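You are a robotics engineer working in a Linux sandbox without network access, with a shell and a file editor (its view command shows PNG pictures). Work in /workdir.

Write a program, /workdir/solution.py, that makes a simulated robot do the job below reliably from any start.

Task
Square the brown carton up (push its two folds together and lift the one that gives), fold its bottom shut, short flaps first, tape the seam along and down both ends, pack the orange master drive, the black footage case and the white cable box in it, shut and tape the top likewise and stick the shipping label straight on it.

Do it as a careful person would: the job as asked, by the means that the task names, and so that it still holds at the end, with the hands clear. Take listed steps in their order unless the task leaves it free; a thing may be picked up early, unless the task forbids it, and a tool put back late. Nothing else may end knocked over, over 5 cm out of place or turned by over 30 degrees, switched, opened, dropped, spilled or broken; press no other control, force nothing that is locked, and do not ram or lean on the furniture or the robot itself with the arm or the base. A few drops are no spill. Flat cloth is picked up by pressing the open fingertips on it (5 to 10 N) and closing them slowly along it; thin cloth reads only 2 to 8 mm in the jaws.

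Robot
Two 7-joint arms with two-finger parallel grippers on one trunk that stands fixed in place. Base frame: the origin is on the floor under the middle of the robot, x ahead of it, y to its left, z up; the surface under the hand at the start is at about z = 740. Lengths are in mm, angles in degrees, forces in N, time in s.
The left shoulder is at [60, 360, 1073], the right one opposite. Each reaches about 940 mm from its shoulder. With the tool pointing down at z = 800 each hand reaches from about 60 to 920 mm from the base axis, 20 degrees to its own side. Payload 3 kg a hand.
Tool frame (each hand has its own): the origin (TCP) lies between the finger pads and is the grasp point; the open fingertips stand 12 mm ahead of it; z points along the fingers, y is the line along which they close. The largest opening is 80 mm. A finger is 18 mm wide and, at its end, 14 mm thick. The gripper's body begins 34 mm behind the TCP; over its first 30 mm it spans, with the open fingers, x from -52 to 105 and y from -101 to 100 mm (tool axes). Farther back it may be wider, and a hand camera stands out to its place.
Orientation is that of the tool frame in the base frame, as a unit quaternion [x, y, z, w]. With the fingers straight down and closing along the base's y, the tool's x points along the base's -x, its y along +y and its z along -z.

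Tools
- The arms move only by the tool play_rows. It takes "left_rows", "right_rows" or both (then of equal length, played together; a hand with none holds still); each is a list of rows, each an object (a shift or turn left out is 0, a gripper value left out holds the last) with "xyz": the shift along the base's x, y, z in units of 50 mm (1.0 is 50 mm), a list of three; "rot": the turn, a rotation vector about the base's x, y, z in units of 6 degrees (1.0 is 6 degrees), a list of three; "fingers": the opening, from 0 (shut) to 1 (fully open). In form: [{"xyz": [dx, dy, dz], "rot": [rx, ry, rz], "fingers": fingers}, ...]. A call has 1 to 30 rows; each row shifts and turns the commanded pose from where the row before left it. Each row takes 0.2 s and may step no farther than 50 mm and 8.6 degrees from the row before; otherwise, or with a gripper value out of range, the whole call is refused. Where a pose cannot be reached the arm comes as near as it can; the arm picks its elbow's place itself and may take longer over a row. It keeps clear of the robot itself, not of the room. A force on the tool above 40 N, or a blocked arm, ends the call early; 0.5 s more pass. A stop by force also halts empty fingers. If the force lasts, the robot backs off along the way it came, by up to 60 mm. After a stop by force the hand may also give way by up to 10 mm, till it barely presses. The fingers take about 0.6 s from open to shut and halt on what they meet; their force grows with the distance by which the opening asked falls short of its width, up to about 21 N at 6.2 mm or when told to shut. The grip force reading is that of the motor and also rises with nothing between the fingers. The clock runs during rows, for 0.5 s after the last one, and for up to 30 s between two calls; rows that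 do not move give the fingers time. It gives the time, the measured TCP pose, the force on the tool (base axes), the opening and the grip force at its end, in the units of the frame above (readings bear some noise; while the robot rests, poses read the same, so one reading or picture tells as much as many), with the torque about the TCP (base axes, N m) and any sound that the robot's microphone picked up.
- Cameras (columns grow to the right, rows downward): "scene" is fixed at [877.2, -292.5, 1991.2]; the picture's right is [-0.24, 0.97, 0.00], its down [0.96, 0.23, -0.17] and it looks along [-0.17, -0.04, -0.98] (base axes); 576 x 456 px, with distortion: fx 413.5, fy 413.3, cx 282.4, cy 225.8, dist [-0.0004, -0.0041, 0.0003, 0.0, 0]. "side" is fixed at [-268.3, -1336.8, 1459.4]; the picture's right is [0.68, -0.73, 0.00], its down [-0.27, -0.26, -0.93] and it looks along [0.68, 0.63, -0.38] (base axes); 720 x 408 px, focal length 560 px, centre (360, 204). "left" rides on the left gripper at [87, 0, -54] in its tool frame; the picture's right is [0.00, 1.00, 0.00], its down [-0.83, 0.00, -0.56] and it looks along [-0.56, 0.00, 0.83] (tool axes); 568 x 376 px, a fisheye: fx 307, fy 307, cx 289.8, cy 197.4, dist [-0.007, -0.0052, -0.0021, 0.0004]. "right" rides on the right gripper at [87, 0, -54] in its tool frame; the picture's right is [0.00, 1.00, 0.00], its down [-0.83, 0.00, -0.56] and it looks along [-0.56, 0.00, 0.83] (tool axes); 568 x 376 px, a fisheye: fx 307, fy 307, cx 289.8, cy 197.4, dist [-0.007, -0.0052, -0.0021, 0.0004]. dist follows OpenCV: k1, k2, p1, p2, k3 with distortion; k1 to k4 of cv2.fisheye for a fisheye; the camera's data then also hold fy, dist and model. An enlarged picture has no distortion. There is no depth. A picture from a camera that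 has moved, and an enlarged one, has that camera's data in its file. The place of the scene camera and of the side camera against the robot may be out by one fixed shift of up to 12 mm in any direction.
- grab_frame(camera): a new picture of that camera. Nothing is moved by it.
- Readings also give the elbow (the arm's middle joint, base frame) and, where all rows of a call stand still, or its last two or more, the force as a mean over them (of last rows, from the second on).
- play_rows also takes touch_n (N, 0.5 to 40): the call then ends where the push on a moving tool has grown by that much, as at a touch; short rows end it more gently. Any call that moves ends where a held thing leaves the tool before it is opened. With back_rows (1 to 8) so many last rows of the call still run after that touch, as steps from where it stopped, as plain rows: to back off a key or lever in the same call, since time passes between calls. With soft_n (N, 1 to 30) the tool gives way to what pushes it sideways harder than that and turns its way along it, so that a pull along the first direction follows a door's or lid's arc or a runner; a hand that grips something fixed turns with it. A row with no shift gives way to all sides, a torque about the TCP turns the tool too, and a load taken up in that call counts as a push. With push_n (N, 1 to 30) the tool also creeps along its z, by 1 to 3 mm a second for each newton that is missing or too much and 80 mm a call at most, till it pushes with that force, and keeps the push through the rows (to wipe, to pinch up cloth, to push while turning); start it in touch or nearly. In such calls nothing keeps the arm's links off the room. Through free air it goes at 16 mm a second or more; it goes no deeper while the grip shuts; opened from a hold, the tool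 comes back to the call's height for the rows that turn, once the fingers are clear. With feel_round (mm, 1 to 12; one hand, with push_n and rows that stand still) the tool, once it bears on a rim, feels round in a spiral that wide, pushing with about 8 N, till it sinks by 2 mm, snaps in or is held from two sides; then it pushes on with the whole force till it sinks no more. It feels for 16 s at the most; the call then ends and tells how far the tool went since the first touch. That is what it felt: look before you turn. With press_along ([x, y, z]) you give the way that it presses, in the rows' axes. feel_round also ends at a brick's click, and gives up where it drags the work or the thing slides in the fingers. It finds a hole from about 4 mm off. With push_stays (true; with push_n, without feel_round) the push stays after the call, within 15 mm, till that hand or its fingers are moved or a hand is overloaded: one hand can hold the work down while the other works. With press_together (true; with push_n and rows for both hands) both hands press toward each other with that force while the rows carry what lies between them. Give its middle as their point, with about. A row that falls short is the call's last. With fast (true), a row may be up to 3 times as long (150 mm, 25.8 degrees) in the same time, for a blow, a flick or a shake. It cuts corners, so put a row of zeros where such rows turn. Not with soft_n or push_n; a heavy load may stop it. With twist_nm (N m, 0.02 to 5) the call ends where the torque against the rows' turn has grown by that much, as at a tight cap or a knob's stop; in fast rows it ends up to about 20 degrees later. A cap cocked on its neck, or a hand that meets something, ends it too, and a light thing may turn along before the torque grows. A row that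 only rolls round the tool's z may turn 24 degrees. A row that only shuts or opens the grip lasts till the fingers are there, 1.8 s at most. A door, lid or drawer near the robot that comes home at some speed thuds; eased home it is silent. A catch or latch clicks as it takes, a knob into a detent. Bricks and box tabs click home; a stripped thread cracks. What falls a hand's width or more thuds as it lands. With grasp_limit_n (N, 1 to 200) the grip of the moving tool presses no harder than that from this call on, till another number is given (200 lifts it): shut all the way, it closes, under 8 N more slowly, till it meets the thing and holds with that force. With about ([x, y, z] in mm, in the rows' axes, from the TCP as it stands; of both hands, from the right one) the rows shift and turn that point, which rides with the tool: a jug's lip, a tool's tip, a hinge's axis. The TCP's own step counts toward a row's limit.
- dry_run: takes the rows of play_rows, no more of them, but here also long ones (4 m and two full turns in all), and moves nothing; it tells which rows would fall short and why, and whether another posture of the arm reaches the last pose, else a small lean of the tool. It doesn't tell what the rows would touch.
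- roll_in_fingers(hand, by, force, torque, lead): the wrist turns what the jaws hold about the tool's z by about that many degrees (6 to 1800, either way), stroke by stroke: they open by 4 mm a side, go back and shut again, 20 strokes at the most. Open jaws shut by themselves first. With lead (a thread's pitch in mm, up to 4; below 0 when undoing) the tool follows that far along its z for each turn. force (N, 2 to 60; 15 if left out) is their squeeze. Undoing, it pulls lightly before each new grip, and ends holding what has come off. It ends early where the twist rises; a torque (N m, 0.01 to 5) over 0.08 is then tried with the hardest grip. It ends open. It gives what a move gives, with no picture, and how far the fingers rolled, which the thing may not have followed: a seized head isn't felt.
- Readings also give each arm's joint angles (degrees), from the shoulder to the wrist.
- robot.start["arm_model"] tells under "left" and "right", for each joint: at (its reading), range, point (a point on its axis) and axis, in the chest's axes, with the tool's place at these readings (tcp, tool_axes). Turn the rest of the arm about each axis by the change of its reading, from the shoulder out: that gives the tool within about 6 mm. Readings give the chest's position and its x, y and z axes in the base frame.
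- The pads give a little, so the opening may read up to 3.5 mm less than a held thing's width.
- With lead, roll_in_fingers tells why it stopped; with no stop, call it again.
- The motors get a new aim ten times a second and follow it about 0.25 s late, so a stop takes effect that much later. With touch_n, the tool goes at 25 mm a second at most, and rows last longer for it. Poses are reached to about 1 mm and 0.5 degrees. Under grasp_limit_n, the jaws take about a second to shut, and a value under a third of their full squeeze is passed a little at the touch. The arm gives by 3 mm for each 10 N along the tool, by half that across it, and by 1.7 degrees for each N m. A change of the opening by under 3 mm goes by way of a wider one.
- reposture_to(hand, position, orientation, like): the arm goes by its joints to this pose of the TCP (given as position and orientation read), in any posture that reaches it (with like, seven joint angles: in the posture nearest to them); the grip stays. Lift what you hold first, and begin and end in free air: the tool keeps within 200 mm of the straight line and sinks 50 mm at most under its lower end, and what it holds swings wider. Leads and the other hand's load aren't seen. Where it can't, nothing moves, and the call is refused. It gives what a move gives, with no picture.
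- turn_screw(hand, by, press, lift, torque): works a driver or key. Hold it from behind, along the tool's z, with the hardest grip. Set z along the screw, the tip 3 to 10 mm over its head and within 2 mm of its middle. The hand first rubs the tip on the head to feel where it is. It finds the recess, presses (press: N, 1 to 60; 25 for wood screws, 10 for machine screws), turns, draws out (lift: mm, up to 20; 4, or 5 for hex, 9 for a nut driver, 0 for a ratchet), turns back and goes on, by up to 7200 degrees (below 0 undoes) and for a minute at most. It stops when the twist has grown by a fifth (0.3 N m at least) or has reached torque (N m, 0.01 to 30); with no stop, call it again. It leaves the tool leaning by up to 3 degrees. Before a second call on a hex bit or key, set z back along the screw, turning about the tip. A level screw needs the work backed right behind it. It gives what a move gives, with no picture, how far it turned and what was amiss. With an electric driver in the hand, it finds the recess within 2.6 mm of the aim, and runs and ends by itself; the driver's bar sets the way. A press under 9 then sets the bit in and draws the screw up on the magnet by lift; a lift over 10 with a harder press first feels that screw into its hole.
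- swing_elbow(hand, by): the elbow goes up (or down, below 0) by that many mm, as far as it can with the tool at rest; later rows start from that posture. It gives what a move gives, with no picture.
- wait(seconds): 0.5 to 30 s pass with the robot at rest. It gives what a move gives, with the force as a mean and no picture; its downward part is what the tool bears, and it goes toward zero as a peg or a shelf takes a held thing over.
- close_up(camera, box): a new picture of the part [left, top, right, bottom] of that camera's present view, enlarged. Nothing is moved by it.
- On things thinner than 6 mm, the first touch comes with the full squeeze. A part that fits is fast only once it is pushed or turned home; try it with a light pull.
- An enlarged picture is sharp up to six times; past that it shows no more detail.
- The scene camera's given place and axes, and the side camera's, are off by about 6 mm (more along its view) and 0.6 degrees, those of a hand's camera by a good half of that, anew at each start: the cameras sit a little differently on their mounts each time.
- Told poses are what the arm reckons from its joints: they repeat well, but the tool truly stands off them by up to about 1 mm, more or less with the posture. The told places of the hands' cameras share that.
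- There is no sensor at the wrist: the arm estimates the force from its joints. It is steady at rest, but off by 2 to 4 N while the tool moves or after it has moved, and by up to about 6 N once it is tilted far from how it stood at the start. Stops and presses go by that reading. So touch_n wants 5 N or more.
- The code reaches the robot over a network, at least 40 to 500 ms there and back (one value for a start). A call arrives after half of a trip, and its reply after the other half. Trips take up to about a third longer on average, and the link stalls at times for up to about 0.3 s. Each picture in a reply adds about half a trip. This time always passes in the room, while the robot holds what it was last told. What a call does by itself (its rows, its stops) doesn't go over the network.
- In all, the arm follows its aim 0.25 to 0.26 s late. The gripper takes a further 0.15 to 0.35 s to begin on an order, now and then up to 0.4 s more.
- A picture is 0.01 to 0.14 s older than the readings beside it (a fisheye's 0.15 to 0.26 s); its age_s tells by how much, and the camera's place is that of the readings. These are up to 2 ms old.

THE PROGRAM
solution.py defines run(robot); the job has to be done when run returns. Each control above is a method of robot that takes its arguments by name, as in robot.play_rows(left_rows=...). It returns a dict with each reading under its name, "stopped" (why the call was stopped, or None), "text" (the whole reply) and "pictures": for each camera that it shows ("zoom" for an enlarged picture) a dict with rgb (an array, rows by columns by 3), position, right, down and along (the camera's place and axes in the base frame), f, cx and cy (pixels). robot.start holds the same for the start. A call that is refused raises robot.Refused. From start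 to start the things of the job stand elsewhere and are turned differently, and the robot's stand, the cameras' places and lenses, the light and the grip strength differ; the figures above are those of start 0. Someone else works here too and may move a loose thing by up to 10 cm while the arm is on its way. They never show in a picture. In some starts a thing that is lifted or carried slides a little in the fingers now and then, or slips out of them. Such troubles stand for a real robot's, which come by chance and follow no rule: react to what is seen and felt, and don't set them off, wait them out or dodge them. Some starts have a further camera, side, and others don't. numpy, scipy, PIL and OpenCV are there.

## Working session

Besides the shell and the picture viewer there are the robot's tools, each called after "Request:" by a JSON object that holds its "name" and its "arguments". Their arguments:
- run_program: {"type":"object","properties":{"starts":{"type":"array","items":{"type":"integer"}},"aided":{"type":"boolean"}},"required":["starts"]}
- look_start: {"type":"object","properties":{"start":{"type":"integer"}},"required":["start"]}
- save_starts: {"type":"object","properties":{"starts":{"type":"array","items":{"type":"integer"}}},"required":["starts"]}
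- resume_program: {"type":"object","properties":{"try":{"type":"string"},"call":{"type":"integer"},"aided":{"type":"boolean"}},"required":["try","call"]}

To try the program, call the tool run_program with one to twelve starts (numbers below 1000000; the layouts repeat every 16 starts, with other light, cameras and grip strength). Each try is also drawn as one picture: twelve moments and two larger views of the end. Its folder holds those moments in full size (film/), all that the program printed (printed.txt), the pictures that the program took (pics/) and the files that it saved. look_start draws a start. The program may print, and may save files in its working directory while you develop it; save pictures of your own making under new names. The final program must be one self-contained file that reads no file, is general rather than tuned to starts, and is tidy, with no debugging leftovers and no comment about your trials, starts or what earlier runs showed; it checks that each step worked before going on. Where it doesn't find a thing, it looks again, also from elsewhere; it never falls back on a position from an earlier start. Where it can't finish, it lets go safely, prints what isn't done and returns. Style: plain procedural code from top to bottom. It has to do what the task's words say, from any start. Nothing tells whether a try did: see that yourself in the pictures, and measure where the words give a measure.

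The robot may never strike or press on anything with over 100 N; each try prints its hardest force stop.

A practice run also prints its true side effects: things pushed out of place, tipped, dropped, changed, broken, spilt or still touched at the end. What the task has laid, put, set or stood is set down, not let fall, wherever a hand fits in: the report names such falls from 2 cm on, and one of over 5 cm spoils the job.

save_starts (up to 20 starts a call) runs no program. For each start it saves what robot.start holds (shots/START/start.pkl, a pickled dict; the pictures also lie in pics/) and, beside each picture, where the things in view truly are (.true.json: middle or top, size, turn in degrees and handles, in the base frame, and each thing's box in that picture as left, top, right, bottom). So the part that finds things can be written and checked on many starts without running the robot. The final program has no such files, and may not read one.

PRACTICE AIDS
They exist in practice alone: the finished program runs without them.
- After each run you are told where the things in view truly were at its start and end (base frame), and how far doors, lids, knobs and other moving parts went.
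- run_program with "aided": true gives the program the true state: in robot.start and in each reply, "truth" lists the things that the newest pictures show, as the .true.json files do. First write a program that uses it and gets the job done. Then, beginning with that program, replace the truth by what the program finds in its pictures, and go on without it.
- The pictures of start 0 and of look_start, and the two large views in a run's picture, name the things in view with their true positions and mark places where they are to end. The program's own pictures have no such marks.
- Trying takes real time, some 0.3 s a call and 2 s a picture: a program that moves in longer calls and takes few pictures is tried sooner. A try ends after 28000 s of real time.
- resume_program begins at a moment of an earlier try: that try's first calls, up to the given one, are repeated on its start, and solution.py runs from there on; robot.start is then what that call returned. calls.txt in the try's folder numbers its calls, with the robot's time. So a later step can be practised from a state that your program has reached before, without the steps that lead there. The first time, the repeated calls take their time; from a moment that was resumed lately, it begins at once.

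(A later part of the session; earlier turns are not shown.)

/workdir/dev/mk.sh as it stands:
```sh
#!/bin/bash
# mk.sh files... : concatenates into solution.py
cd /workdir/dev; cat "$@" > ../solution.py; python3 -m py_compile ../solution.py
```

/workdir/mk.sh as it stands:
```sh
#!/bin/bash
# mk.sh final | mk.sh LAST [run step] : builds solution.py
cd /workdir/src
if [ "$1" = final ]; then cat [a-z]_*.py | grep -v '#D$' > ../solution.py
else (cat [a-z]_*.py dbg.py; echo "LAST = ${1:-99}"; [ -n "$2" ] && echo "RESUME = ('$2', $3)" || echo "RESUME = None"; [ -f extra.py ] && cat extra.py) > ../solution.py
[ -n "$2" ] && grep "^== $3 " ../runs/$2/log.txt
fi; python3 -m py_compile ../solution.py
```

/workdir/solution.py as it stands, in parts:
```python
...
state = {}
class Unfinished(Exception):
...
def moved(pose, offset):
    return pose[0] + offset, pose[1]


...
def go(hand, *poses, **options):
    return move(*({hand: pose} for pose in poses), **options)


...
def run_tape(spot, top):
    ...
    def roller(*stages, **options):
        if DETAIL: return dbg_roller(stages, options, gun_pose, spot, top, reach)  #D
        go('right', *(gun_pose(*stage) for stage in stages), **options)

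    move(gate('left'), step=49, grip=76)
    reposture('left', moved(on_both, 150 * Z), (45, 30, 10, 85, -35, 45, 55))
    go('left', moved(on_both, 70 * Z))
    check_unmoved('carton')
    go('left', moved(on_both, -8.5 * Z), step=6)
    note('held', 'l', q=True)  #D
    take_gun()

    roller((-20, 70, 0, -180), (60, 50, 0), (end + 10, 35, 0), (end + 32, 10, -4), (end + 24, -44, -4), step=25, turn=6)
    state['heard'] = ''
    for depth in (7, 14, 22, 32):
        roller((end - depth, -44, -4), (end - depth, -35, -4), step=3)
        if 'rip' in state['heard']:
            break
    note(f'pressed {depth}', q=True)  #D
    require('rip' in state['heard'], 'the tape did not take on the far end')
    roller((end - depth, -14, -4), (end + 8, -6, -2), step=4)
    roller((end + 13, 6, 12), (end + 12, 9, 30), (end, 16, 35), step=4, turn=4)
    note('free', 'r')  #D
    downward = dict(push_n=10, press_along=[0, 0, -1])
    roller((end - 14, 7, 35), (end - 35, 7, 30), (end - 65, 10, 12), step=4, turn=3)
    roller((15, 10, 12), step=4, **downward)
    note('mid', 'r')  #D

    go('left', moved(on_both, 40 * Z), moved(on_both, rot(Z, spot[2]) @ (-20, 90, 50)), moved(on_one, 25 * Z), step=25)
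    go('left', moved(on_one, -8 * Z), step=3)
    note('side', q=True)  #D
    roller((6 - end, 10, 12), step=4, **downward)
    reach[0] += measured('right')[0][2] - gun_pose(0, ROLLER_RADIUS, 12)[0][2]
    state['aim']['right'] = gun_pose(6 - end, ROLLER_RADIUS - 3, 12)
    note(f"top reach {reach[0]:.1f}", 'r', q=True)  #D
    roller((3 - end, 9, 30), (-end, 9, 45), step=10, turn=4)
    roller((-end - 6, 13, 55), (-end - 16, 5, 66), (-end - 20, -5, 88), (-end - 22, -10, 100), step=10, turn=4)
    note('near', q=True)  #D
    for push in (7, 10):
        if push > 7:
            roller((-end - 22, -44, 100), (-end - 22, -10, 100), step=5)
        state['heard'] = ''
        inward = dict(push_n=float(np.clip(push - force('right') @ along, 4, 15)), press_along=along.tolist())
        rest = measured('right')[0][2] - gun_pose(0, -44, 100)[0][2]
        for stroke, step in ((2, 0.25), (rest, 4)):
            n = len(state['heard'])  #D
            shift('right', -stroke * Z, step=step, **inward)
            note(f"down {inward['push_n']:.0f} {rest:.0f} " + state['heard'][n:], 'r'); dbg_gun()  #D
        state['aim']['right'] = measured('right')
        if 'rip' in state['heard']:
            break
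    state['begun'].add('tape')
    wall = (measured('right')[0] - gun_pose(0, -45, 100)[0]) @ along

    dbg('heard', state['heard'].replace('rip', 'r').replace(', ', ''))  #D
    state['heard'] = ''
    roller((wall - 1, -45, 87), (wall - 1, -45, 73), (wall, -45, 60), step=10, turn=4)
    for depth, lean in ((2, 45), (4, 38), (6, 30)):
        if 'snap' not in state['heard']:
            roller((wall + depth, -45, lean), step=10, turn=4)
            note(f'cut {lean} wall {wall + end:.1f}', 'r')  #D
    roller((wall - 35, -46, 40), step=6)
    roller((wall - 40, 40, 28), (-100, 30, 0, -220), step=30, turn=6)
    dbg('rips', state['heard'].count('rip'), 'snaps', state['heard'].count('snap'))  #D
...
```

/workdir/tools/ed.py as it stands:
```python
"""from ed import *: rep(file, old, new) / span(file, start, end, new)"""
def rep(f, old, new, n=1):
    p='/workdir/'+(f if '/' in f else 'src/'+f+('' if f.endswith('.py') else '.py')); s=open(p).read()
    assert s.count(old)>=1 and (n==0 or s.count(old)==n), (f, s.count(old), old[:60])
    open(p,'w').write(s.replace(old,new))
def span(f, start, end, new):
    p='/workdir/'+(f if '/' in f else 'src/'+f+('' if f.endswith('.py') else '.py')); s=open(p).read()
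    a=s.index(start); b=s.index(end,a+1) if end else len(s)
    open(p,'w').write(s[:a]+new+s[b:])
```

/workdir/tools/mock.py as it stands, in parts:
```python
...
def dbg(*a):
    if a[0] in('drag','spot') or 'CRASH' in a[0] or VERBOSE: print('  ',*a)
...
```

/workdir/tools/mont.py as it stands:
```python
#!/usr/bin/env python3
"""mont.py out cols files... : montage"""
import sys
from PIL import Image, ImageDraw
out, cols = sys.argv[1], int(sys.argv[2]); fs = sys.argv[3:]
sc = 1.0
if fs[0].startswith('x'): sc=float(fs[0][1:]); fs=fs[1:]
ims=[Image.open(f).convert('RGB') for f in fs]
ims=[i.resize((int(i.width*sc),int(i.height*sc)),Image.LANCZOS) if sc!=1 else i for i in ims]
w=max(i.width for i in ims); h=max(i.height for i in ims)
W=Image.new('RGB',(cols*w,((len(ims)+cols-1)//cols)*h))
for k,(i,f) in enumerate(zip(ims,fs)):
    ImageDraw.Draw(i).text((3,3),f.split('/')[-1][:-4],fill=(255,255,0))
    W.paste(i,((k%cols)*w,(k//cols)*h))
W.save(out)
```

```bash
cd /workdir && cat > /tmp/e4.py <<'EOF'
from ed import *
rep('f_tape', '''    roller((-20, 70, 0, -180), (60, 50, 0)''', '''    # Press the roller on the far end until the tape is heard to run, then go up that end and halfway along the seam.
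    roller((-20, 70, 0, -180), (60, 50, 0)''')
rep('f_tape', '''    go('left', moved(on_both, 40 * Z), moved(''', '''    # The left hand makes way. The hand's height on the rest of the seam tells how far the roller stands out of the jaws.
    go('left', moved(on_both, 40 * Z), moved(''')
rep('f_tape', '''    roller((3 - end, 9, 30), (-end, 9, 45), step=10, turn=4)''', '''
    # Round the corner and down the near end; once more and harder if no tape ran.
    roller((3 - end, 9, 30), (-end, 9, 45), step=10, turn=4)''')
rep('f_tape', '''    for push in (7, 10):
        if push > 7:''', '''    for again, push in enumerate((7, 10)):
        if again:''')
rep('f_tape', '''    dbg('heard', state['heard'].replace('rip', 'r').replace(', ', ''))  #D
''', '''    # Tip the gun until its blade cuts the tape.
''')
EOF
PYTHONPATH=tools:$PYTHONPATH python3 /tmp/e4.py && ./mk.sh 99 && timeout 500 python3 tools/mock.py "[3]" "[4]" 2>&1 | tail -5; ./mk.sh final && python3 tools/unused.py; grep -n "dbg\|note(\|truth\|#D" solution.py; cp -r src src_076
```

```text
3 work [ 595.  -190.    17.6] pack [ 570. -165.   32.] 732
Done: the carton is packed, taped and labelled.
sim time 186
undefined set()
```

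Request:
{"name": "run_program", "arguments": {"starts": [169,170,171,172,173,174,175,176,177,178,179,180]}}

```text
start 169: the program ran to its end; ended at 1305 s after 585 calls; force stops 0; side effects: none; picture: runs/076_start169/film.png
truly, at the start (base frame, mm): brown carton middle [610.0, -265.0, 746.0], turned -51.0 degrees; orange master drive middle [420.0, -108.0, 755.0], turned 125.0 degrees; brown carton inside top [575.0, -293.0, 832.0], turned -51.0 degrees; black footage case middle [624.0, 120.0, 756.0], turned 117.0 degrees; white cable box middle [403.0, 155.0, 760.0], turned -160.0 degrees; shipping label middle [635.0, -10.0, 819.0], turned -90.0 degrees; brown carton left bottom flap middle [518.0, -295.0, 753.0], turned to 0.0 degrees (shut 90.0, open 0.0); brown carton front bottom flap middle [537.0, -325.0, 746.0], turned to 0.0 degrees (shut 90.0, open 0.0); green packing mat middle [545.0, -320.0, 742.0], turned -90.0 degrees; brown carton left wall middle [588.0, -238.0, 753.0], turned to 2.0 degrees (shut 90.0, open 0.0); label feeder middle [661.0, -10.0, 781.0], turned -90.0 degrees; brown carton back bottom flap middle [645.0, -456.0, 756.0], turned to 0.0 degrees (shut 90.0, open 0.0); brown carton left top flap middle [657.0, -181.0, 753.0], turned to 0.0 degrees (shut 90.0, open 0.0); brown carton front top flap middle [683.0, -206.0, 746.0], turned to 0.0 degrees (shut 90.0, open 0.0); brown carton right bottom flap middle [670.0, -481.0, 749.0], turned to -0.0 degrees (shut 90.0, open 0.0); brown carton back wall middle [718.0, -397.0, 756.0], turned to 178.0 degrees (shut 90.0, open 0.0)
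truly, at the end (base frame, mm): brown carton middle [593.0, -381.0, 796.0], turned 180.0 degrees; orange master drive middle [590.0, -309.0, 758.0], turned -180.0 degrees; brown carton inside top [594.0, -294.0, 752.0], turned 180.0 degrees; black footage case middle [590.0, -304.0, 781.0], turned 1.0 degrees; white cable box middle [590.0, -307.0, 809.0], turned -180.0 degrees; shipping label middle [593.0, -251.0, 849.0], turned -90.0 degrees
truly, parts that move: brown carton left bottom flap turns from 90 (shut) to 0 (open) degrees: 0 at the start, 0 to 164.7 on the way, 90.6 at the end; brown carton front bottom flap turns from 90 (shut) to 0 (open) degrees: 0 at the start, -0.3 to 90.4 on the way, 90 at the end; brown carton left wall turns from 90 (shut) to 0 (open) degrees: 2 at the start, 2 to 133.1 on the way, 87.8 at the end; brown carton back bottom flap turns from 90 (shut) to 0 (open) degrees: 0 at the start, 0 to 90.4 on the way, 90 at the end; brown carton left top flap turns from 90 (shut) to 0 (open) degrees: 0 at the start, 0 to 164.5 on the way, 91.3 at the end; brown carton front top flap turns from 90 (shut) to 0 (open) degrees: 0 at the start, -0.7 to 90.3 on the way, 90.1 at the end; brown carton right bottom flap turns from 90 (shut) to 0 (open) degrees: -0 at the start, -0.1 to 163 on the way, 90.1 at the end; brown carton back wall turns from 90 (shut) to 0 (open) degrees: 178 at the start, 46.9 to 178 on the way, 92.2 at the end
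An attempt to pack the orange master drive failed: stopped in row 13 (left hand): the held thing left the tool; the commanded pose is now the measured one
An attempt to pack the black footage case failed: stopped in row 7 (left hand): the held thing left the tool; the commanded pose is now the measured one
Done: the carton is packed, taped and labelled.

start 170: the program ran to its end; ended at 1256 s after 570 calls; force stops 0; side effects: none; picture: runs/076_start170/film.png
truly, at the start (base frame, mm): brown carton middle [573.0, -72.0, 746.0], turned -90.0 degrees; orange master drive middle [647.0, 309.0, 755.0], turned -77.0 degrees; brown carton inside top [529.0, -71.0, 832.0], turned -90.0 degrees; black footage case middle [522.0, 105.0, 756.0], turned -113.0 degrees; white cable box middle [448.0, 305.0, 760.0], turned -24.0 degrees; shipping label middle [679.0, 153.0, 819.0], turned -90.0 degrees; brown carton back top flap middle [666.0, -242.0, 756.0], turned to 0.0 degrees (shut 90.0, open 0.0); brown carton back wall middle [572.0, -242.0, 756.0], turned to 178.0 degrees (shut 90.0, open 0.0); green packing mat middle [588.0, -157.0, 742.0], turned -90.0 degrees; brown carton right wall middle [572.0, -277.0, 749.0], turned to 2.0 degrees (shut 90.0, open 0.0); brown carton front top flap middle [667.0, -72.0, 746.0], turned to 0.0 degrees (shut 90.0, open 0.0); brown carton left top flap middle [663.0, -37.0, 753.0], turned to 0.0 degrees (shut 90.0, open 0.0); brown carton back bottom flap middle [478.0, -241.0, 756.0], turned to 0.0 degrees (shut 90.0, open 0.0); brown carton left wall middle [573.0, -37.0, 753.0], turned to 2.0 degrees (shut 90.0, open 0.0); brown carton right bottom flap middle [482.0, -276.0, 749.0], turned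 to -0.0 degrees (shut 90.0, open 0.0); brown carton front bottom flap middle [479.0, -71.0, 746.0], turned to 0.0 degrees (shut 90.0, open 0.0)
truly, at the end (base frame, mm): brown carton middle [581.0, -370.0, 796.0], turned -157.0 degrees; orange master drive middle [554.0, -300.0, 758.0], turned -159.0 degrees; brown carton inside top [547.0, -290.0, 752.0], turned -157.0 degrees; black footage case middle [554.0, -301.0, 781.0], turned -158.0 degrees; white cable box middle [554.0, -299.0, 809.0], turned 22.0 degrees; shipping label middle [535.0, -251.0, 849.0], turned -67.0 degrees
truly, parts that move: brown carton back top flap turns from 90 (shut) to 0 (open) degrees: 0 at the start, 0 to 90.3 on the way, 90.1 at the end; brown carton back wall turns from 90 (shut) to 0 (open) degrees: 178 at the start, 47.5 to 178 on the way, 88 at the end; brown carton right wall turns from 90 (shut) to 0 (open) degrees: 2 at the start, 2 to 132.5 on the way, 92 at the end; brown carton front top flap turns from 90 (shut) to 0 (open) degrees: 0 at the start, -0.4 to 90.3 on the way, 90.2 at the end; brown carton left top flap turns from 90 (shut) to 0 (open) degrees: 0 at the start, 0 to 162.3 on the way, 92 at the end; brown carton back bottom flap turns from 90 (shut) to 0 (open) degrees: 0 at the start, 0 to 90.3 on the way, 90 at the end; brown carton left wall turns from 90 (shut) to 0 (open) degrees: 2 at the start, 2 to 132.5 on the way, 92 at the end; brown carton right bottom flap turns from 90 (shut) to 0 (open) degrees: -0 at the start, -0 to 163.5 on the way, 89.7 at the end
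An attempt to tape the bottom failed: the tape does not run along the seam and down both ends
Done: the carton is packed, taped and labelled.

start 171: the program ran to its end; ended at 1018 s after 476 calls; force stops 0; side effects: none; picture: runs/076_start171/film.png
truly, at the start (base frame, mm): brown carton middle [530.0, -219.0, 746.0], turned -90.0 degrees; orange master drive middle [420.0, 216.0, 751.0], turned -93.0 degrees; brown carton inside top [486.0, -219.0, 832.0], turned -90.0 degrees; black footage case middle [410.0, 25.0, 756.0], turned 140.0 degrees; white cable box middle [531.0, 87.0, 760.0], turned 120.0 degrees; shipping label middle [636.0, 5.0, 819.0], turned -90.0 degrees; green packing mat middle [545.0, -304.0, 742.0], turned -90.0 degrees; brown carton back wall middle [530.0, -389.0, 756.0], turned to 178.0 degrees (shut 90.0, open 0.0); brown carton left wall middle [531.0, -184.0, 753.0], turned to 2.0 degrees (shut 90.0, open 0.0); brown carton back top flap middle [624.0, -390.0, 756.0], turned to 0.0 degrees (shut 90.0, open 0.0); brown carton back bottom flap middle [436.0, -389.0, 756.0], turned to 0.0 degrees (shut 90.0, open 0.0); brown carton right wall middle [530.0, -424.0, 749.0], turned to 2.0 degrees (shut 90.0, open 0.0); brown carton front top flap middle [624.0, -220.0, 746.0], turned to 0.0 degrees (shut 90.0, open 0.0); brown carton front bottom flap middle [437.0, -219.0, 746.0], turned to 0.0 degrees (shut 90.0, open 0.0); brown carton left top flap middle [620.0, -185.0, 753.0], turned to 0.0 degrees (shut 90.0, open 0.0); brown carton left bottom flap middle [441.0, -184.0, 753.0], turned to 0.0 degrees (shut 90.0, open 0.0)
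truly, at the end (base frame, mm): brown carton middle [594.0, -367.0, 796.0], turned -180.0 degrees; orange master drive middle [592.0, -293.0, 758.0], turned -180.0 degrees; brown carton inside top [594.0, -281.0, 752.0], turned -180.0 degrees; black footage case middle [591.0, -293.0, 781.0], turned -180.0 degrees; white cable box middle [590.0, -293.0, 809.0], turned -180.0 degrees; shipping label middle [591.0, -236.0, 849.0], turned -90.0 degrees
truly, parts that move: brown carton back wall turns from 90 (shut) to 0 (open) degrees: 178 at the start, 46.9 to 178 on the way, 92.2 at the end; brown carton left wall turns from 90 (shut) to 0 (open) degrees: 2 at the start, 2 to 133.1 on the way, 87.8 at the end; brown carton back top flap turns from 90 (shut) to 0 (open) degrees: 0 at the start, -0.1 to 90.3 on the way, 90.1 at the end; brown carton back bottom flap turns from 90 (shut) to 0 (open) degrees: 0 at the start, 0 to 90.3 on the way, 90 at the end; brown carton right wall turns from 90 (shut) to 0 (open) degrees: 2 at the start, 2 to 133.1 on the way, 87.8 at the end; brown carton front top flap turns from 90 (shut) to 0 (open) degrees: 0 at the start, -0.7 to 90.3 on the way, 90.1 at the end; brown carton front bottom flap turns from 90 (shut) to 0 (open) degrees: 0 at the start, -0.4 to 90.3 on the way, 90 at the end; brown carton left top flap turns from 90 (shut) to 0 (open) degrees: 0 at the start, 0 to 164.7 on the way, 90.4 at the end
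Done: the carton is packed, taped and labelled.

start 172: the program ran to its end; ended at 1018 s after 472 calls; force stops 0; side effects: none; picture: runs/076_start172/film.png
truly, at the start (base frame, mm): brown carton middle [524.0, -184.0, 746.0], turned -89.0 degrees; orange master drive middle [402.0, 207.0, 755.0], turned 103.0 degrees; brown carton inside top [480.0, -184.0, 832.0], turned -89.0 degrees; black footage case middle [546.0, 74.0, 756.0], turned -176.0 degrees; white cable box middle [525.0, 248.0, 758.0], turned -147.0 degrees; shipping label middle [627.0, 42.0, 819.0], turned -89.0 degrees; label feeder middle [653.0, 43.0, 781.0], turned -89.0 degrees; brown carton left wall middle [524.0, -149.0, 753.0], turned to 2.0 degrees (shut 90.0, open 0.0); green packing mat middle [540.0, -268.0, 742.0], turned -89.0 degrees; brown carton left top flap middle [614.0, -148.0, 753.0], turned to 0.0 degrees (shut 90.0, open 0.0); brown carton front top flap middle [618.0, -183.0, 746.0], turned to 0.0 degrees (shut 90.0, open 0.0); brown carton back wall middle [526.0, -354.0, 756.0], turned to 178.0 degrees (shut 90.0, open 0.0); brown carton left bottom flap middle [434.0, -150.0, 753.0], turned to 0.0 degrees (shut 90.0, open 0.0); brown carton front bottom flap middle [430.0, -185.0, 746.0], turned to 0.0 degrees (shut 90.0, open 0.0); brown carton back top flap middle [620.0, -353.0, 756.0], turned to 0.0 degrees (shut 90.0, open 0.0); brown carton back bottom flap middle [432.0, -355.0, 756.0], turned to 0.0 degrees (shut 90.0, open 0.0)
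truly, at the end (base frame, mm): brown carton middle [593.0, -366.0, 796.0], turned -180.0 degrees; orange master drive middle [590.0, -291.0, 758.0], turned 1.0 degrees; brown carton inside top [593.0, -279.0, 752.0], turned -180.0 degrees; black footage case middle [590.0, -293.0, 781.0], turned -179.0 degrees; white cable box middle [588.0, -292.0, 809.0], turned -179.0 degrees; shipping label middle [592.0, -233.0, 849.0], turned -90.0 degrees
truly, parts that move: brown carton left wall turns from 90 (shut) to 0 (open) degrees: 2 at the start, 2 to 133 on the way, 87.8 at the end; brown carton left top flap turns from 90 (shut) to 0 (open) degrees: 0 at the start, 0 to 161.4 on the way, 90.2 at the end; brown carton front top flap turns from 90 (shut) to 0 (open) degrees: 0 at the start, -0.3 to 90.3 on the way, 90.1 at the end; brown carton back wall turns from 90 (shut) to 0 (open) degrees: 178 at the start, 47 to 178 on the way, 92.2 at the end; brown carton left bottom flap turns from 90 (shut) to 0 (open) degrees: 0 at the start, 0 to 162.2 on the way, 89.7 at the end; brown carton front bottom flap turns from 90 (shut) to 0 (open) degrees: 0 at the start, -0.4 to 90.3 on the way, 90 at the end; brown carton back top flap turns from 90 (shut) to 0 (open) degrees: 0 at the start, 0 to 90.3 on the way, 90.1 at the end; brown carton back bottom flap turns from 90 (shut) to 0 (open) degrees: 0 at the start, 0 to 90.3 on the way, 90 at the end
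Done: the carton is packed, taped and labelled.

start 173: the program ran to its end; ended at 1138 s after 499 calls; force stops 0; side effects: none; picture: runs/076_start173/film.png
truly, at the start (base frame, mm): brown carton middle [507.0, -236.0, 746.0], turned -9.0 degrees; orange master drive middle [400.0, 0.0, 755.0], turned -88.0 degrees; brown carton inside top [500.0, -280.0, 832.0], turned -9.0 degrees; black footage case middle [496.0, 297.0, 752.0], turned -4.0 degrees; white cable box middle [540.0, 184.0, 760.0], turned -118.0 degrees; shipping label middle [585.0, 40.0, 819.0], turned -90.0 degrees; label feeder middle [611.0, 40.0, 781.0], turned -90.0 degrees; brown carton left wall middle [472.0, -230.0, 753.0], turned to 2.0 degrees (shut 90.0, open 0.0); brown carton left bottom flap middle [458.0, -319.0, 753.0], turned to 0.0 degrees (shut 90.0, open 0.0); green packing mat middle [495.0, -270.0, 742.0], turned -90.0 degrees; brown carton left top flap middle [486.0, -142.0, 753.0], turned to 0.0 degrees (shut 90.0, open 0.0); brown carton front bottom flap middle [492.0, -329.0, 746.0], turned to 0.0 degrees (shut 90.0, open 0.0); brown carton front top flap middle [521.0, -143.0, 746.0], turned to 0.0 degrees (shut 90.0, open 0.0); brown carton back wall middle [674.0, -262.0, 756.0], turned to 178.0 degrees (shut 90.0, open 0.0); brown carton back bottom flap middle [660.0, -355.0, 756.0], turned to 0.0 degrees (shut 90.0, open 0.0); brown carton back top flap middle [689.0, -169.0, 756.0], turned to 0.0 degrees (shut 90.0, open 0.0)
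truly, at the end (base frame, mm): brown carton middle [556.0, -367.0, 796.0], turned 180.0 degrees; orange master drive middle [553.0, -291.0, 758.0], turned 180.0 degrees; brown carton inside top [556.0, -280.0, 752.0], turned 180.0 degrees; black footage case middle [551.0, -291.0, 781.0], turned 0.0 degrees; white cable box middle [551.0, -292.0, 809.0], turned -180.0 degrees; shipping label middle [552.0, -237.0, 849.0], turned -90.0 degrees
truly, parts that move: brown carton left wall turns from 90 (shut) to 0 (open) degrees: 2 at the start, 2 to 132.9 on the way, 87.8 at the end; brown carton left bottom flap turns from 90 (shut) to 0 (open) degrees: 0 at the start, 0 to 161.4 on the way, 89.7 at the end; brown carton left top flap turns from 90 (shut) to 0 (open) degrees: 0 at the start, 0 to 161.3 on the way, 92.2 at the end; brown carton front bottom flap turns from 90 (shut) to 0 (open) degrees: 0 at the start, -0.5 to 90.3 on the way, 90 at the end; brown carton front top flap turns from 90 (shut) to 0 (open) degrees: 0 at the start, -0.7 to 90.4 on the way, 90.2 at the end; brown carton back wall turns from 90 (shut) to 0 (open) degrees: 178 at the start, 47.1 to 178 on the way, 92.2 at the end; brown carton back bottom flap turns from 90 (shut) to 0 (open) degrees: 0 at the start, 0 to 90.3 on the way, 90 at the end; brown carton back top flap turns from 90 (shut) to 0 (open) degrees: 0 at the start, 0 to 90.3 on the way, 90.1 at the end
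Done: the carton is packed, taped and labelled.

start 174: the program ran to its end; ended at 1147 s after 495 calls; force stops 0; side effects: none; picture: runs/076_start174/film.png
truly, at the start (base frame, mm): brown carton middle [523.0, -182.0, 746.0], turned -91.0 degrees; orange master drive middle [607.0, 163.0, 755.0], turned -114.0 degrees; brown carton inside top [478.0, -182.0, 832.0], turned -91.0 degrees; black footage case middle [418.0, 64.0, 756.0], turned -26.0 degrees; white cable box middle [459.0, 221.0, 760.0], turned -166.0 degrees; shipping label middle [631.0, 41.0, 819.0], turned -91.0 degrees; brown carton back wall middle [520.0, -352.0, 756.0], turned to 178.0 degrees (shut 90.0, open 0.0); label feeder middle [657.0, 41.0, 781.0], turned -91.0 degrees; brown carton back bottom flap middle [427.0, -351.0, 756.0], turned to 0.0 degrees (shut 90.0, open 0.0); brown carton right wall middle [520.0, -387.0, 749.0], turned to 2.0 degrees (shut 90.0, open 0.0); green packing mat middle [537.0, -267.0, 742.0], turned -91.0 degrees; brown carton back top flap middle [614.0, -353.0, 756.0], turned to 0.0 degrees (shut 90.0, open 0.0); brown carton right bottom flap middle [430.0, -386.0, 749.0], turned to -0.0 degrees (shut 90.0, open 0.0); brown carton front bottom flap middle [429.0, -181.0, 746.0], turned to 0.0 degrees (shut 90.0, open 0.0); brown carton left wall middle [523.0, -147.0, 753.0], turned to 2.0 degrees (shut 90.0, open 0.0); brown carton front top flap middle [617.0, -183.0, 746.0], turned to 0.0 degrees (shut 90.0, open 0.0)
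truly, at the end (base frame, mm): brown carton middle [596.0, -367.0, 796.0], turned 180.0 degrees; orange master drive middle [591.0, -293.0, 758.0], turned -180.0 degrees; brown carton inside top [596.0, -280.0, 752.0], turned 180.0 degrees; black footage case middle [592.0, -293.0, 781.0], turned 0.0 degrees; white cable box middle [592.0, -292.0, 809.0], turned -180.0 degrees; shipping label middle [593.0, -237.0, 849.0], turned -90.0 degrees
truly, parts that move: brown carton back wall turns from 90 (shut) to 0 (open) degrees: 178 at the start, 47 to 178 on the way, 92.2 at the end; brown carton back bottom flap turns from 90 (shut) to 0 (open) degrees: 0 at the start, 0 to 90.3 on the way, 90 at the end; brown carton right wall turns from 90 (shut) to 0 (open) degrees: 2 at the start, 2 to 133 on the way, 87.8 at the end; brown carton back top flap turns from 90 (shut) to 0 (open) degrees: 0 at the start, -0.2 to 90.3 on the way, 90.1 at the end; brown carton right bottom flap turns from 90 (shut) to 0 (open) degrees: -0 at the start, -0 to 162.8 on the way, 89.7 at the end; brown carton front bottom flap turns from 90 (shut) to 0 (open) degrees: 0 at the start, -0.5 to 90.3 on the way, 90 at the end; brown carton left wall turns from 90 (shut) to 0 (open) degrees: 2 at the start, 2 to 133 on the way, 87.8 at the end; brown carton front top flap turns from 90 (shut) to 0 (open) degrees: 0 at the start, -0.6 to 90.4 on the way, 90.2 at the end
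An attempt to pack the white cable box failed: the white cable box is not where it was found
Done: the carton is packed, taped and labelled.

start 175: the program ran to its end; ended at 1055 s after 479 calls; force stops 0; side effects: none; picture: runs/076_start175/film.png
truly, at the start (base frame, mm): brown carton middle [580.0, -135.0, 746.0], turned -90.0 degrees; orange master drive middle [473.0, 257.0, 755.0], turned 100.0 degrees; brown carton inside top [535.0, -135.0, 832.0], turned -90.0 degrees; black footage case middle [466.0, 38.0, 756.0], turned -88.0 degrees; white cable box middle [635.0, 266.0, 760.0], turned -126.0 degrees; shipping label middle [685.0, 90.0, 819.0], turned -90.0 degrees; label feeder middle [711.0, 90.0, 781.0], turned -90.0 degrees; brown carton back wall middle [580.0, -305.0, 756.0], turned to 178.0 degrees (shut 90.0, open 0.0); brown carton back top flap middle [674.0, -305.0, 756.0], turned to 0.0 degrees (shut 90.0, open 0.0); brown carton right wall middle [580.0, -340.0, 749.0], turned to 2.0 degrees (shut 90.0, open 0.0); brown carton back bottom flap middle [486.0, -305.0, 756.0], turned to 0.0 degrees (shut 90.0, open 0.0); green packing mat middle [595.0, -220.0, 742.0], turned -90.0 degrees; brown carton right bottom flap middle [490.0, -340.0, 749.0], turned to -0.0 degrees (shut 90.0, open 0.0); brown carton front top flap middle [674.0, -135.0, 746.0], turned to 0.0 degrees (shut 90.0, open 0.0); brown carton left wall middle [580.0, -100.0, 753.0], turned to 2.0 degrees (shut 90.0, open 0.0); red tape gun middle [604.0, -566.0, 773.0], turned 10.0 degrees
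truly, at the end (base frame, mm): brown carton middle [597.0, -364.0, 796.0], turned -158.0 degrees; orange master drive middle [565.0, -297.0, 758.0], turned 23.0 degrees; brown carton inside top [564.0, -283.0, 752.0], turned -158.0 degrees; black footage case middle [565.0, -297.0, 781.0], turned -157.0 degrees; white cable box middle [566.0, -296.0, 809.0], turned -158.0 degrees; shipping label middle [546.0, -246.0, 849.0], turned -69.0 degrees
truly, parts that move: brown carton back wall turns from 90 (shut) to 0 (open) degrees: 178 at the start, 47.6 to 178 on the way, 92.2 at the end; brown carton back top flap turns from 90 (shut) to 0 (open) degrees: 0 at the start, -0.1 to 90.3 on the way, 90.2 at the end; brown carton right wall turns from 90 (shut) to 0 (open) degrees: 2 at the start, 2 to 132.4 on the way, 87.8 at the end; brown carton back bottom flap turns from 90 (shut) to 0 (open) degrees: 0 at the start, 0 to 90.3 on the way, 90 at the end; brown carton right bottom flap turns from 90 (shut) to 0 (open) degrees: -0 at the start, -0 to 164.5 on the way, 89.7 at the end; brown carton front top flap turns from 90 (shut) to 0 (open) degrees: 0 at the start, -0.6 to 90.4 on the way, 90.2 at the end; brown carton left wall turns from 90 (shut) to 0 (open) degrees: 2 at the start, 2 to 132.4 on the way, 87.8 at the end; brown carton front bottom flap turns from 90 (shut) to 0 (open) degrees: 0 at the start, -0.4 to 90.3 on the way, 90 at the end
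An attempt to pack the black footage case failed: the black footage case is not where it was found
Done: the carton is packed, taped and labelled.

start 176: the program ran to its end; ended at 1074 s after 456 calls; force stops 0; side effects: none; picture: runs/076_start176/film.png
truly, at the start (base frame, mm): brown carton middle [622.0, -117.0, 746.0], turned -90.0 degrees; orange master drive middle [541.0, 68.0, 755.0], turned -88.0 degrees; brown carton inside top [577.0, -117.0, 832.0], turned -90.0 degrees; black footage case middle [659.0, 233.0, 756.0], turned -94.0 degrees; white cable box middle [515.0, 262.0, 760.0], turned 151.0 degrees; shipping label middle [726.0, 108.0, 819.0], turned -90.0 degrees; brown carton back wall middle [622.0, -287.0, 756.0], turned to 178.0 degrees (shut 90.0, open 0.0); brown carton right wall middle [622.0, -322.0, 749.0], turned to 2.0 degrees (shut 90.0, open 0.0); brown carton back top flap middle [716.0, -287.0, 756.0], turned to 0.0 degrees (shut 90.0, open 0.0); brown carton back bottom flap middle [528.0, -287.0, 756.0], turned to 0.0 degrees (shut 90.0, open 0.0); green packing mat middle [637.0, -202.0, 742.0], turned -90.0 degrees; label feeder middle [752.0, 108.0, 781.0], turned -90.0 degrees; brown carton right bottom flap middle [532.0, -322.0, 749.0], turned to -0.0 degrees (shut 90.0, open 0.0); brown carton front top flap middle [715.0, -117.0, 746.0], turned to 0.0 degrees (shut 90.0, open 0.0); brown carton left wall middle [622.0, -82.0, 753.0], turned to 2.0 degrees (shut 90.0, open 0.0); brown carton front bottom flap middle [528.0, -117.0, 746.0], turned to 0.0 degrees (shut 90.0, open 0.0)
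truly, at the end (base frame, mm): brown carton middle [617.0, -353.0, 796.0], turned -165.0 degrees; orange master drive middle [594.0, -281.0, 758.0], turned -165.0 degrees; brown carton inside top [595.0, -269.0, 752.0], turned -165.0 degrees; black footage case middle [594.0, -282.0, 781.0], turned -165.0 degrees; white cable box middle [593.0, -282.0, 809.0], turned -165.0 degrees; shipping label middle [583.0, -227.0, 849.0], turned -75.0 degrees
truly, parts that move: brown carton back wall turns from 90 (shut) to 0 (open) degrees: 178 at the start, 48 to 178 on the way, 92.2 at the end; brown carton right wall turns from 90 (shut) to 0 (open) degrees: 2 at the start, 2 to 132 on the way, 87.8 at the end; brown carton back top flap turns from 90 (shut) to 0 (open) degrees: 0 at the start, 0 to 90.3 on the way, 90.1 at the end; brown carton back bottom flap turns from 90 (shut) to 0 (open) degrees: 0 at the start, 0 to 90.3 on the way, 90 at the end; brown carton right bottom flap turns from 90 (shut) to 0 (open) degrees: -0 at the start, -0 to 162 on the way, 89.7 at the end; brown carton front top flap turns from 90 (shut) to 0 (open) degrees: 0 at the start, -0.6 to 90.3 on the way, 90.1 at the end; brown carton left wall turns from 90 (shut) to 0 (open) degrees: 2 at the start, 2 to 132 on the way, 87.8 at the end; brown carton front bottom flap turns from 90 (shut) to 0 (open) degrees: 0 at the start, 0 to 90.4 on the way, 90 at the end
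Done: the carton is packed, taped and labelled.

start 177: the program ran to its end; ended at 1152 s after 526 calls; force stops 0; side effects: none; picture: runs/076_start177/film.png
truly, at the start (base frame, mm): brown carton middle [495.0, -250.0, 746.0], turned -14.0 degrees; orange master drive middle [476.0, -9.0, 755.0], turned -83.0 degrees; brown carton inside top [485.0, -293.0, 832.0], turned -14.0 degrees; black footage case middle [528.0, 154.0, 756.0], turned -98.0 degrees; white cable box middle [438.0, 287.0, 756.0], turned 83.0 degrees; shipping label middle [585.0, 40.0, 819.0], turned -90.0 degrees; label feeder middle [611.0, 40.0, 781.0], turned -90.0 degrees; brown carton back bottom flap middle [638.0, -382.0, 756.0], turned to 0.0 degrees (shut 90.0, open 0.0); brown carton back wall middle [660.0, -291.0, 756.0], turned to 178.0 degrees (shut 90.0, open 0.0); brown carton front bottom flap middle [473.0, -341.0, 746.0], turned to 0.0 degrees (shut 90.0, open 0.0); green packing mat middle [495.0, -270.0, 742.0], turned -90.0 degrees; brown carton right bottom flap middle [673.0, -386.0, 749.0], turned to -0.0 degrees (shut 90.0, open 0.0); brown carton left bottom flap middle [440.0, -329.0, 753.0], turned to 0.0 degrees (shut 90.0, open 0.0); brown carton left wall middle [461.0, -242.0, 753.0], turned to 2.0 degrees (shut 90.0, open 0.0); brown carton back top flap middle [683.0, -200.0, 756.0], turned to 0.0 degrees (shut 90.0, open 0.0); brown carton front top flap middle [518.0, -159.0, 746.0], turned to 0.0 degrees (shut 90.0, open 0.0)
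truly, at the end (base frame, mm): brown carton middle [554.0, -366.0, 796.0], turned 180.0 degrees; orange master drive middle [554.0, -292.0, 758.0], turned 180.0 degrees; brown carton inside top [554.0, -279.0, 752.0], turned 180.0 degrees; black footage case middle [553.0, -291.0, 781.0], turned 179.0 degrees; white cable box middle [554.0, -292.0, 809.0], turned -1.0 degrees; shipping label middle [549.0, -238.0, 849.0], turned -90.0 degrees
truly, parts that move: brown carton back bottom flap turns from 90 (shut) to 0 (open) degrees: 0 at the start, 0 to 90.3 on the way, 90 at the end; brown carton back wall turns from 90 (shut) to 0 (open) degrees: 178 at the start, 47 to 178 on the way, 92.2 at the end; brown carton front bottom flap turns from 90 (shut) to 0 (open) degrees: 0 at the start, -0.2 to 90.3 on the way, 90 at the end; brown carton right bottom flap turns from 90 (shut) to 0 (open) degrees: -0 at the start, -0.1 to 162.7 on the way, 89.7 at the end; brown carton left bottom flap turns from 90 (shut) to 0 (open) degrees: 0 at the start, 0 to 163 on the way, 89.7 at the end; brown carton left wall turns from 90 (shut) to 0 (open) degrees: 2 at the start, 2 to 133 on the way, 87.8 at the end; brown carton back top flap turns from 90 (shut) to 0 (open) degrees: 0 at the start, 0 to 90.3 on the way, 90.2 at the end; brown carton front top flap turns from 90 (shut) to 0 (open) degrees: 0 at the start, -0.7 to 90.3 on the way, 90.1 at the end
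Done: the carton is packed, taped and labelled.

start 178: the program ran to its end; ended at 948 s after 441 calls; force stops 0; side effects: none; picture: runs/076_start178/film.png
truly, at the start (base frame, mm): brown carton middle [580.0, -185.0, 746.0], turned -90.0 degrees; orange master drive middle [479.0, 10.0, 755.0], turned -115.0 degrees; brown carton inside top [535.0, -185.0, 832.0], turned -90.0 degrees; black footage case middle [448.0, 135.0, 756.0], turned 100.0 degrees; white cable box middle [568.0, 217.0, 759.0], turned 79.0 degrees; shipping label middle [685.0, 40.0, 819.0], turned -90.0 degrees; brown carton back wall middle [580.0, -355.0, 756.0], turned to 178.0 degrees (shut 90.0, open 0.0); green packing mat middle [595.0, -270.0, 742.0], turned -90.0 degrees; brown carton back top flap middle [674.0, -355.0, 756.0], turned to 0.0 degrees (shut 90.0, open 0.0); brown carton back bottom flap middle [486.0, -355.0, 756.0], turned to 0.0 degrees (shut 90.0, open 0.0); label feeder middle [711.0, 40.0, 781.0], turned -90.0 degrees; brown carton right bottom flap middle [490.0, -390.0, 749.0], turned to -0.0 degrees (shut 90.0, open 0.0); brown carton left wall middle [580.0, -150.0, 753.0], turned to 2.0 degrees (shut 90.0, open 0.0); brown carton front top flap middle [674.0, -185.0, 746.0], turned to 0.0 degrees (shut 90.0, open 0.0); brown carton front bottom flap middle [486.0, -185.0, 746.0], turned to 0.0 degrees (shut 90.0, open 0.0); brown carton left top flap middle [670.0, -150.0, 753.0], turned to 0.0 degrees (shut 90.0, open 0.0)
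truly, at the end (base frame, mm): brown carton middle [593.0, -361.0, 796.0], turned -158.0 degrees; orange master drive middle [563.0, -293.0, 758.0], turned -158.0 degrees; brown carton inside top [561.0, -281.0, 752.0], turned -158.0 degrees; black footage case middle [564.0, -292.0, 781.0], turned 22.0 degrees; white cable box middle [563.0, -294.0, 809.0], turned 21.0 degrees; shipping label middle [543.0, -242.0, 849.0], turned -68.0 degrees
truly, parts that move: brown carton back wall turns from 90 (shut) to 0 (open) degrees: 178 at the start, 47 to 178 on the way, 92.2 at the end; brown carton back top flap turns from 90 (shut) to 0 (open) degrees: 0 at the start, 0 to 90.3 on the way, 90.2 at the end; brown carton back bottom flap turns from 90 (shut) to 0 (open) degrees: 0 at the start, 0 to 90.3 on the way, 90 at the end; brown carton right bottom flap turns from 90 (shut) to 0 (open) degrees: -0 at the start, -0 to 163.3 on the way, 89.7 at the end; brown carton left wall turns from 90 (shut) to 0 (open) degrees: 2 at the start, 2 to 133 on the way, 87.8 at the end; brown carton front top flap turns from 90 (shut) to 0 (open) degrees: 0 at the start, -0.5 to 90.3 on the way, 90.2 at the end; brown carton front bottom flap turns from 90 (shut) to 0 (open) degrees: 0 at the start, -0.2 to 90.3 on the way, 90 at the end; brown carton left top flap turns from 90 (shut) to 0 (open) degrees: 0 at the start, 0 to 162.5 on the way, 90.9 at the end
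Done: the carton is packed, taped and labelled.

start 179: the program ran to its end; ended at 1107 s after 517 calls; force stops 0; side effects: none; picture: runs/076_start179/film.png
truly, at the start (base frame, mm): brown carton middle [492.0, -159.0, 746.0], turned -11.0 degrees; orange master drive middle [450.0, 100.0, 755.0], turned -88.0 degrees; brown carton inside top [484.0, -203.0, 832.0], turned -11.0 degrees; black footage case middle [576.0, 404.0, 752.0], turned 28.0 degrees; white cable box middle [407.0, 177.0, 760.0], turned -81.0 degrees; shipping label middle [635.0, 140.0, 819.0], turned -90.0 degrees; brown carton back bottom flap middle [642.0, -283.0, 756.0], turned to 0.0 degrees (shut 90.0, open 0.0); brown carton back wall middle [659.0, -190.0, 756.0], turned to 178.0 degrees (shut 90.0, open 0.0); brown carton right bottom flap middle [677.0, -285.0, 749.0], turned to -0.0 degrees (shut 90.0, open 0.0); label feeder middle [661.0, 140.0, 781.0], turned -90.0 degrees; green packing mat middle [545.0, -170.0, 742.0], turned -90.0 degrees; brown carton front bottom flap middle [475.0, -251.0, 746.0], turned to 0.0 degrees (shut 90.0, open 0.0); brown carton left bottom flap middle [441.0, -241.0, 753.0], turned to 0.0 degrees (shut 90.0, open 0.0); brown carton back top flap middle [677.0, -98.0, 756.0], turned to 0.0 degrees (shut 90.0, open 0.0); brown carton left wall middle [458.0, -152.0, 753.0], turned to 2.0 degrees (shut 90.0, open 0.0); red tape gun middle [554.0, -516.0, 773.0], turned 10.0 degrees
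truly, at the end (base frame, mm): brown carton middle [593.0, -368.0, 796.0], turned 179.0 degrees; orange master drive middle [590.0, -295.0, 758.0], turned 179.0 degrees; brown carton inside top [594.0, -281.0, 752.0], turned 179.0 degrees; black footage case middle [591.0, -294.0, 781.0], turned -1.0 degrees; white cable box middle [590.0, -294.0, 809.0], turned 179.0 degrees; shipping label middle [592.0, -237.0, 849.0], turned -91.0 degrees
truly, parts that move: brown carton back bottom flap turns from 90 (shut) to 0 (open) degrees: 0 at the start, 0 to 90.3 on the way, 90 at the end; brown carton back wall turns from 90 (shut) to 0 (open) degrees: 178 at the start, 46.2 to 178 on the way, 92.2 at the end; brown carton right bottom flap turns from 90 (shut) to 0 (open) degrees: -0 at the start, -0.1 to 164.7 on the way, 89.7 at the end; brown carton front bottom flap turns from 90 (shut) to 0 (open) degrees: 0 at the start, -0.2 to 90.4 on the way, 90 at the end; brown carton left bottom flap turns from 90 (shut) to 0 (open) degrees: 0 at the start, 0 to 164.7 on the way, 89.7 at the end; brown carton back top flap turns from 90 (shut) to 0 (open) degrees: 0 at the start, 0 to 90.3 on the way, 90.1 at the end; brown carton left wall turns from 90 (shut) to 0 (open) degrees: 2 at the start, 2 to 133.8 on the way, 87.8 at the end; brown carton left top flap turns from 90 (shut) to 0 (open) degrees: 0 at the start, 0 to 162.8 on the way, 94.2 at the end
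An attempt to pack the white cable box failed: stopped in row 8 (left hand): the held thing left the tool; the commanded pose is now the measured one
Done: the carton is packed, taped and labelled.

start 180: the program ran to its end; ended at 1400 s after 651 calls; force stops 0; side effects: none; picture: runs/076_start180/film.png
truly, at the start (base frame, mm): brown carton middle [656.0, -181.0, 746.0], turned -90.0 degrees; orange master drive middle [583.0, 24.0, 755.0], turned 96.0 degrees; brown carton inside top [611.0, -181.0, 832.0], turned -90.0 degrees; black footage case middle [567.0, 122.0, 756.0], turned -46.0 degrees; white cable box middle [644.0, 313.0, 758.0], turned 171.0 degrees; shipping label middle [785.0, 90.0, 819.0], turned -90.0 degrees; brown carton back bottom flap middle [562.0, -351.0, 756.0], turned to 0.0 degrees (shut 90.0, open 0.0); brown carton back wall middle [655.0, -351.0, 756.0], turned to 178.0 degrees (shut 90.0, open 0.0); brown carton right bottom flap middle [565.0, -386.0, 749.0], turned to -0.0 degrees (shut 90.0, open 0.0); brown carton front bottom flap middle [562.0, -181.0, 746.0], turned to 0.0 degrees (shut 90.0, open 0.0); brown carton left bottom flap middle [566.0, -146.0, 753.0], turned to 0.0 degrees (shut 90.0, open 0.0); brown carton right wall middle [655.0, -386.0, 749.0], turned to 2.0 degrees (shut 90.0, open 0.0); brown carton left wall middle [656.0, -146.0, 753.0], turned to 2.0 degrees (shut 90.0, open 0.0); green packing mat middle [695.0, -220.0, 742.0], turned -90.0 degrees; brown carton back top flap middle [749.0, -351.0, 756.0], turned to 0.0 degrees (shut 90.0, open 0.0); brown carton front top flap middle [750.0, -181.0, 746.0], turned to 0.0 degrees (shut 90.0, open 0.0)
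truly, at the end (base frame, mm): brown carton middle [628.0, -344.0, 796.0], turned -169.0 degrees; orange master drive middle [616.0, -269.0, 758.0], turned 11.0 degrees; brown carton inside top [612.0, -258.0, 752.0], turned -169.0 degrees; black footage case middle [618.0, -271.0, 781.0], turned 11.0 degrees; white cable box middle [617.0, -271.0, 809.0], turned -169.0 degrees; shipping label middle [606.0, -217.0, 849.0], turned -79.0 degrees
truly, parts that move: brown carton back bottom flap turns from 90 (shut) to 0 (open) degrees: 0 at the start, 0 to 90.3 on the way, 90 at the end; brown carton back wall turns from 90 (shut) to 0 (open) degrees: 178 at the start, 47.2 to 178 on the way, 89.9 at the end; brown carton right bottom flap turns from 90 (shut) to 0 (open) degrees: -0 at the start, -0 to 162.3 on the way, 89.7 at the end; brown carton front bottom flap turns from 90 (shut) to 0 (open) degrees: 0 at the start, 0 to 90.3 on the way, 90 at the end; brown carton left bottom flap turns from 90 (shut) to 0 (open) degrees: 0 at the start, 0 to 161.9 on the way, 89.7 at the end; brown carton right wall turns from 90 (shut) to 0 (open) degrees: 2 at the start, 2 to 132.8 on the way, 90.1 at the end; brown carton left wall turns from 90 (shut) to 0 (open) degrees: 2 at the start, 2 to 132.8 on the way, 90.1 at the end; brown carton back top flap turns from 90 (shut) to 0 (open) degrees: 0 at the start, 0 to 90.3 on the way, 90.1 at the end
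An attempt to tape the bottom failed: the tape does not run along the seam and down both ends
An attempt to tape the bottom failed: stopped in row 10 (right hand): the held thing left the tool; the commanded pose is now the measured one
An attempt to pack the black footage case failed: stopped in row 8 (left hand): the held thing left the tool; the commanded pose is now the measured one
Done: the carton is packed, taped and labelled.
```

```bash
cd /workdir && cat tools/ends.py; ls runs/076_start170/film; for d in runs/076_*; do echo $d $(ls $d/pics | grep -c png) $(ls $d/pics | grep zoom.png | tail -1); done; python3 tools/mont.py /workdir/pics/m.png 4 x0.7 $(for d in runs/076_*; do ls $d/pics/*zoom.png | tail -2 | head -1; done)
```

```text
"""straightened views of the taped ends: ends.py run_start... (ticks each 10 mm below the top)"""
import sys,re; sys.path.insert(0,'/workdir/tools')
from pics import *
tiles=[]
for run in sys.argv[1:]:
    run=os.path.basename(run.rstrip('/')); load_state(run); jobs=[]
    zs=[v for v in (pic(run,int(n[:3])) for a,n in zip(names(run),names(run)[1:]) if n.endswith('zoom') and a.endswith('right')) if v['position'][2]<1100]
    for l in open(f'/workdir/runs/{run}/log.txt'):
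        if l.startswith('=='): top=(ON_FLAPS if int(l.split()[1])<6 else ON_BOTTOM)+52.8
        m=re.match(r'\[(\d+)\] carton (\S+)',l)
        if m: s=vec(*map(float,m[2].split(',')))[:3]; s[2]=wrap(s[2],180)
        if 'tape end' in l: jobs.append((s,top,int(l.split()[2])))
    for (s,top,end),v in zip(jobs,zs):
        w=rectify(v,tone(v,'warm'),at(s,(end*123.6,0,top-40)),-Z,rot(Z,s[2])@Y,60,1)[0]
        im=cv2.cvtColor(np.clip((np.nan_to_num(w)-np.nanmedian(w))*220+90,0,255).astype(np.uint8),cv2.COLOR_GRAY2BGR)
        for k in range(8): cv2.line(im,(0,20+10*k),(14 if k%5==0 else 6,20+10*k),(0,0,255))
        cv2.line(im,(60,112),(60,120),(0,0,255)); cv2.putText(im,f"{run[9:]}{'B' if top>900 else 'T'}{'n' if end<0 else 'f'}",(66,116),0,.4,(0,255,255)); tiles.append(im)
tiles+=[tiles[0]*0]*(-len(tiles)%12)
cv2.imwrite('/workdir/pics/m.png',np.vstack([np.hstack(tiles[i:i+12]) for i in range(0,len(tiles),12)]))
00_0s.png
01_98s.png
02_185s.png
03_348s.png
04_502s.png
05_683s.png
06_793s.png
07_913s.png
08_974s.png
09_1034s.png
10_1170s.png
11_1256s.png
runs/076_start169 166 621_zoom.png
runs/076_start170 147 608_zoom.png
runs/076_start171 123 511_zoom.png
runs/076_start172 122 507_zoom.png
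runs/076_start173 134 534_zoom.png
runs/076_start174 131 529_zoom.png
runs/076_start175 128 515_zoom.png
runs/076_start176 119 491_zoom.png
runs/076_start177 146 560_zoom.png
runs/076_start178 113 478_zoom.png
runs/076_start179 140 551_zoom.png
runs/076_start180 167 692_zoom.png
```

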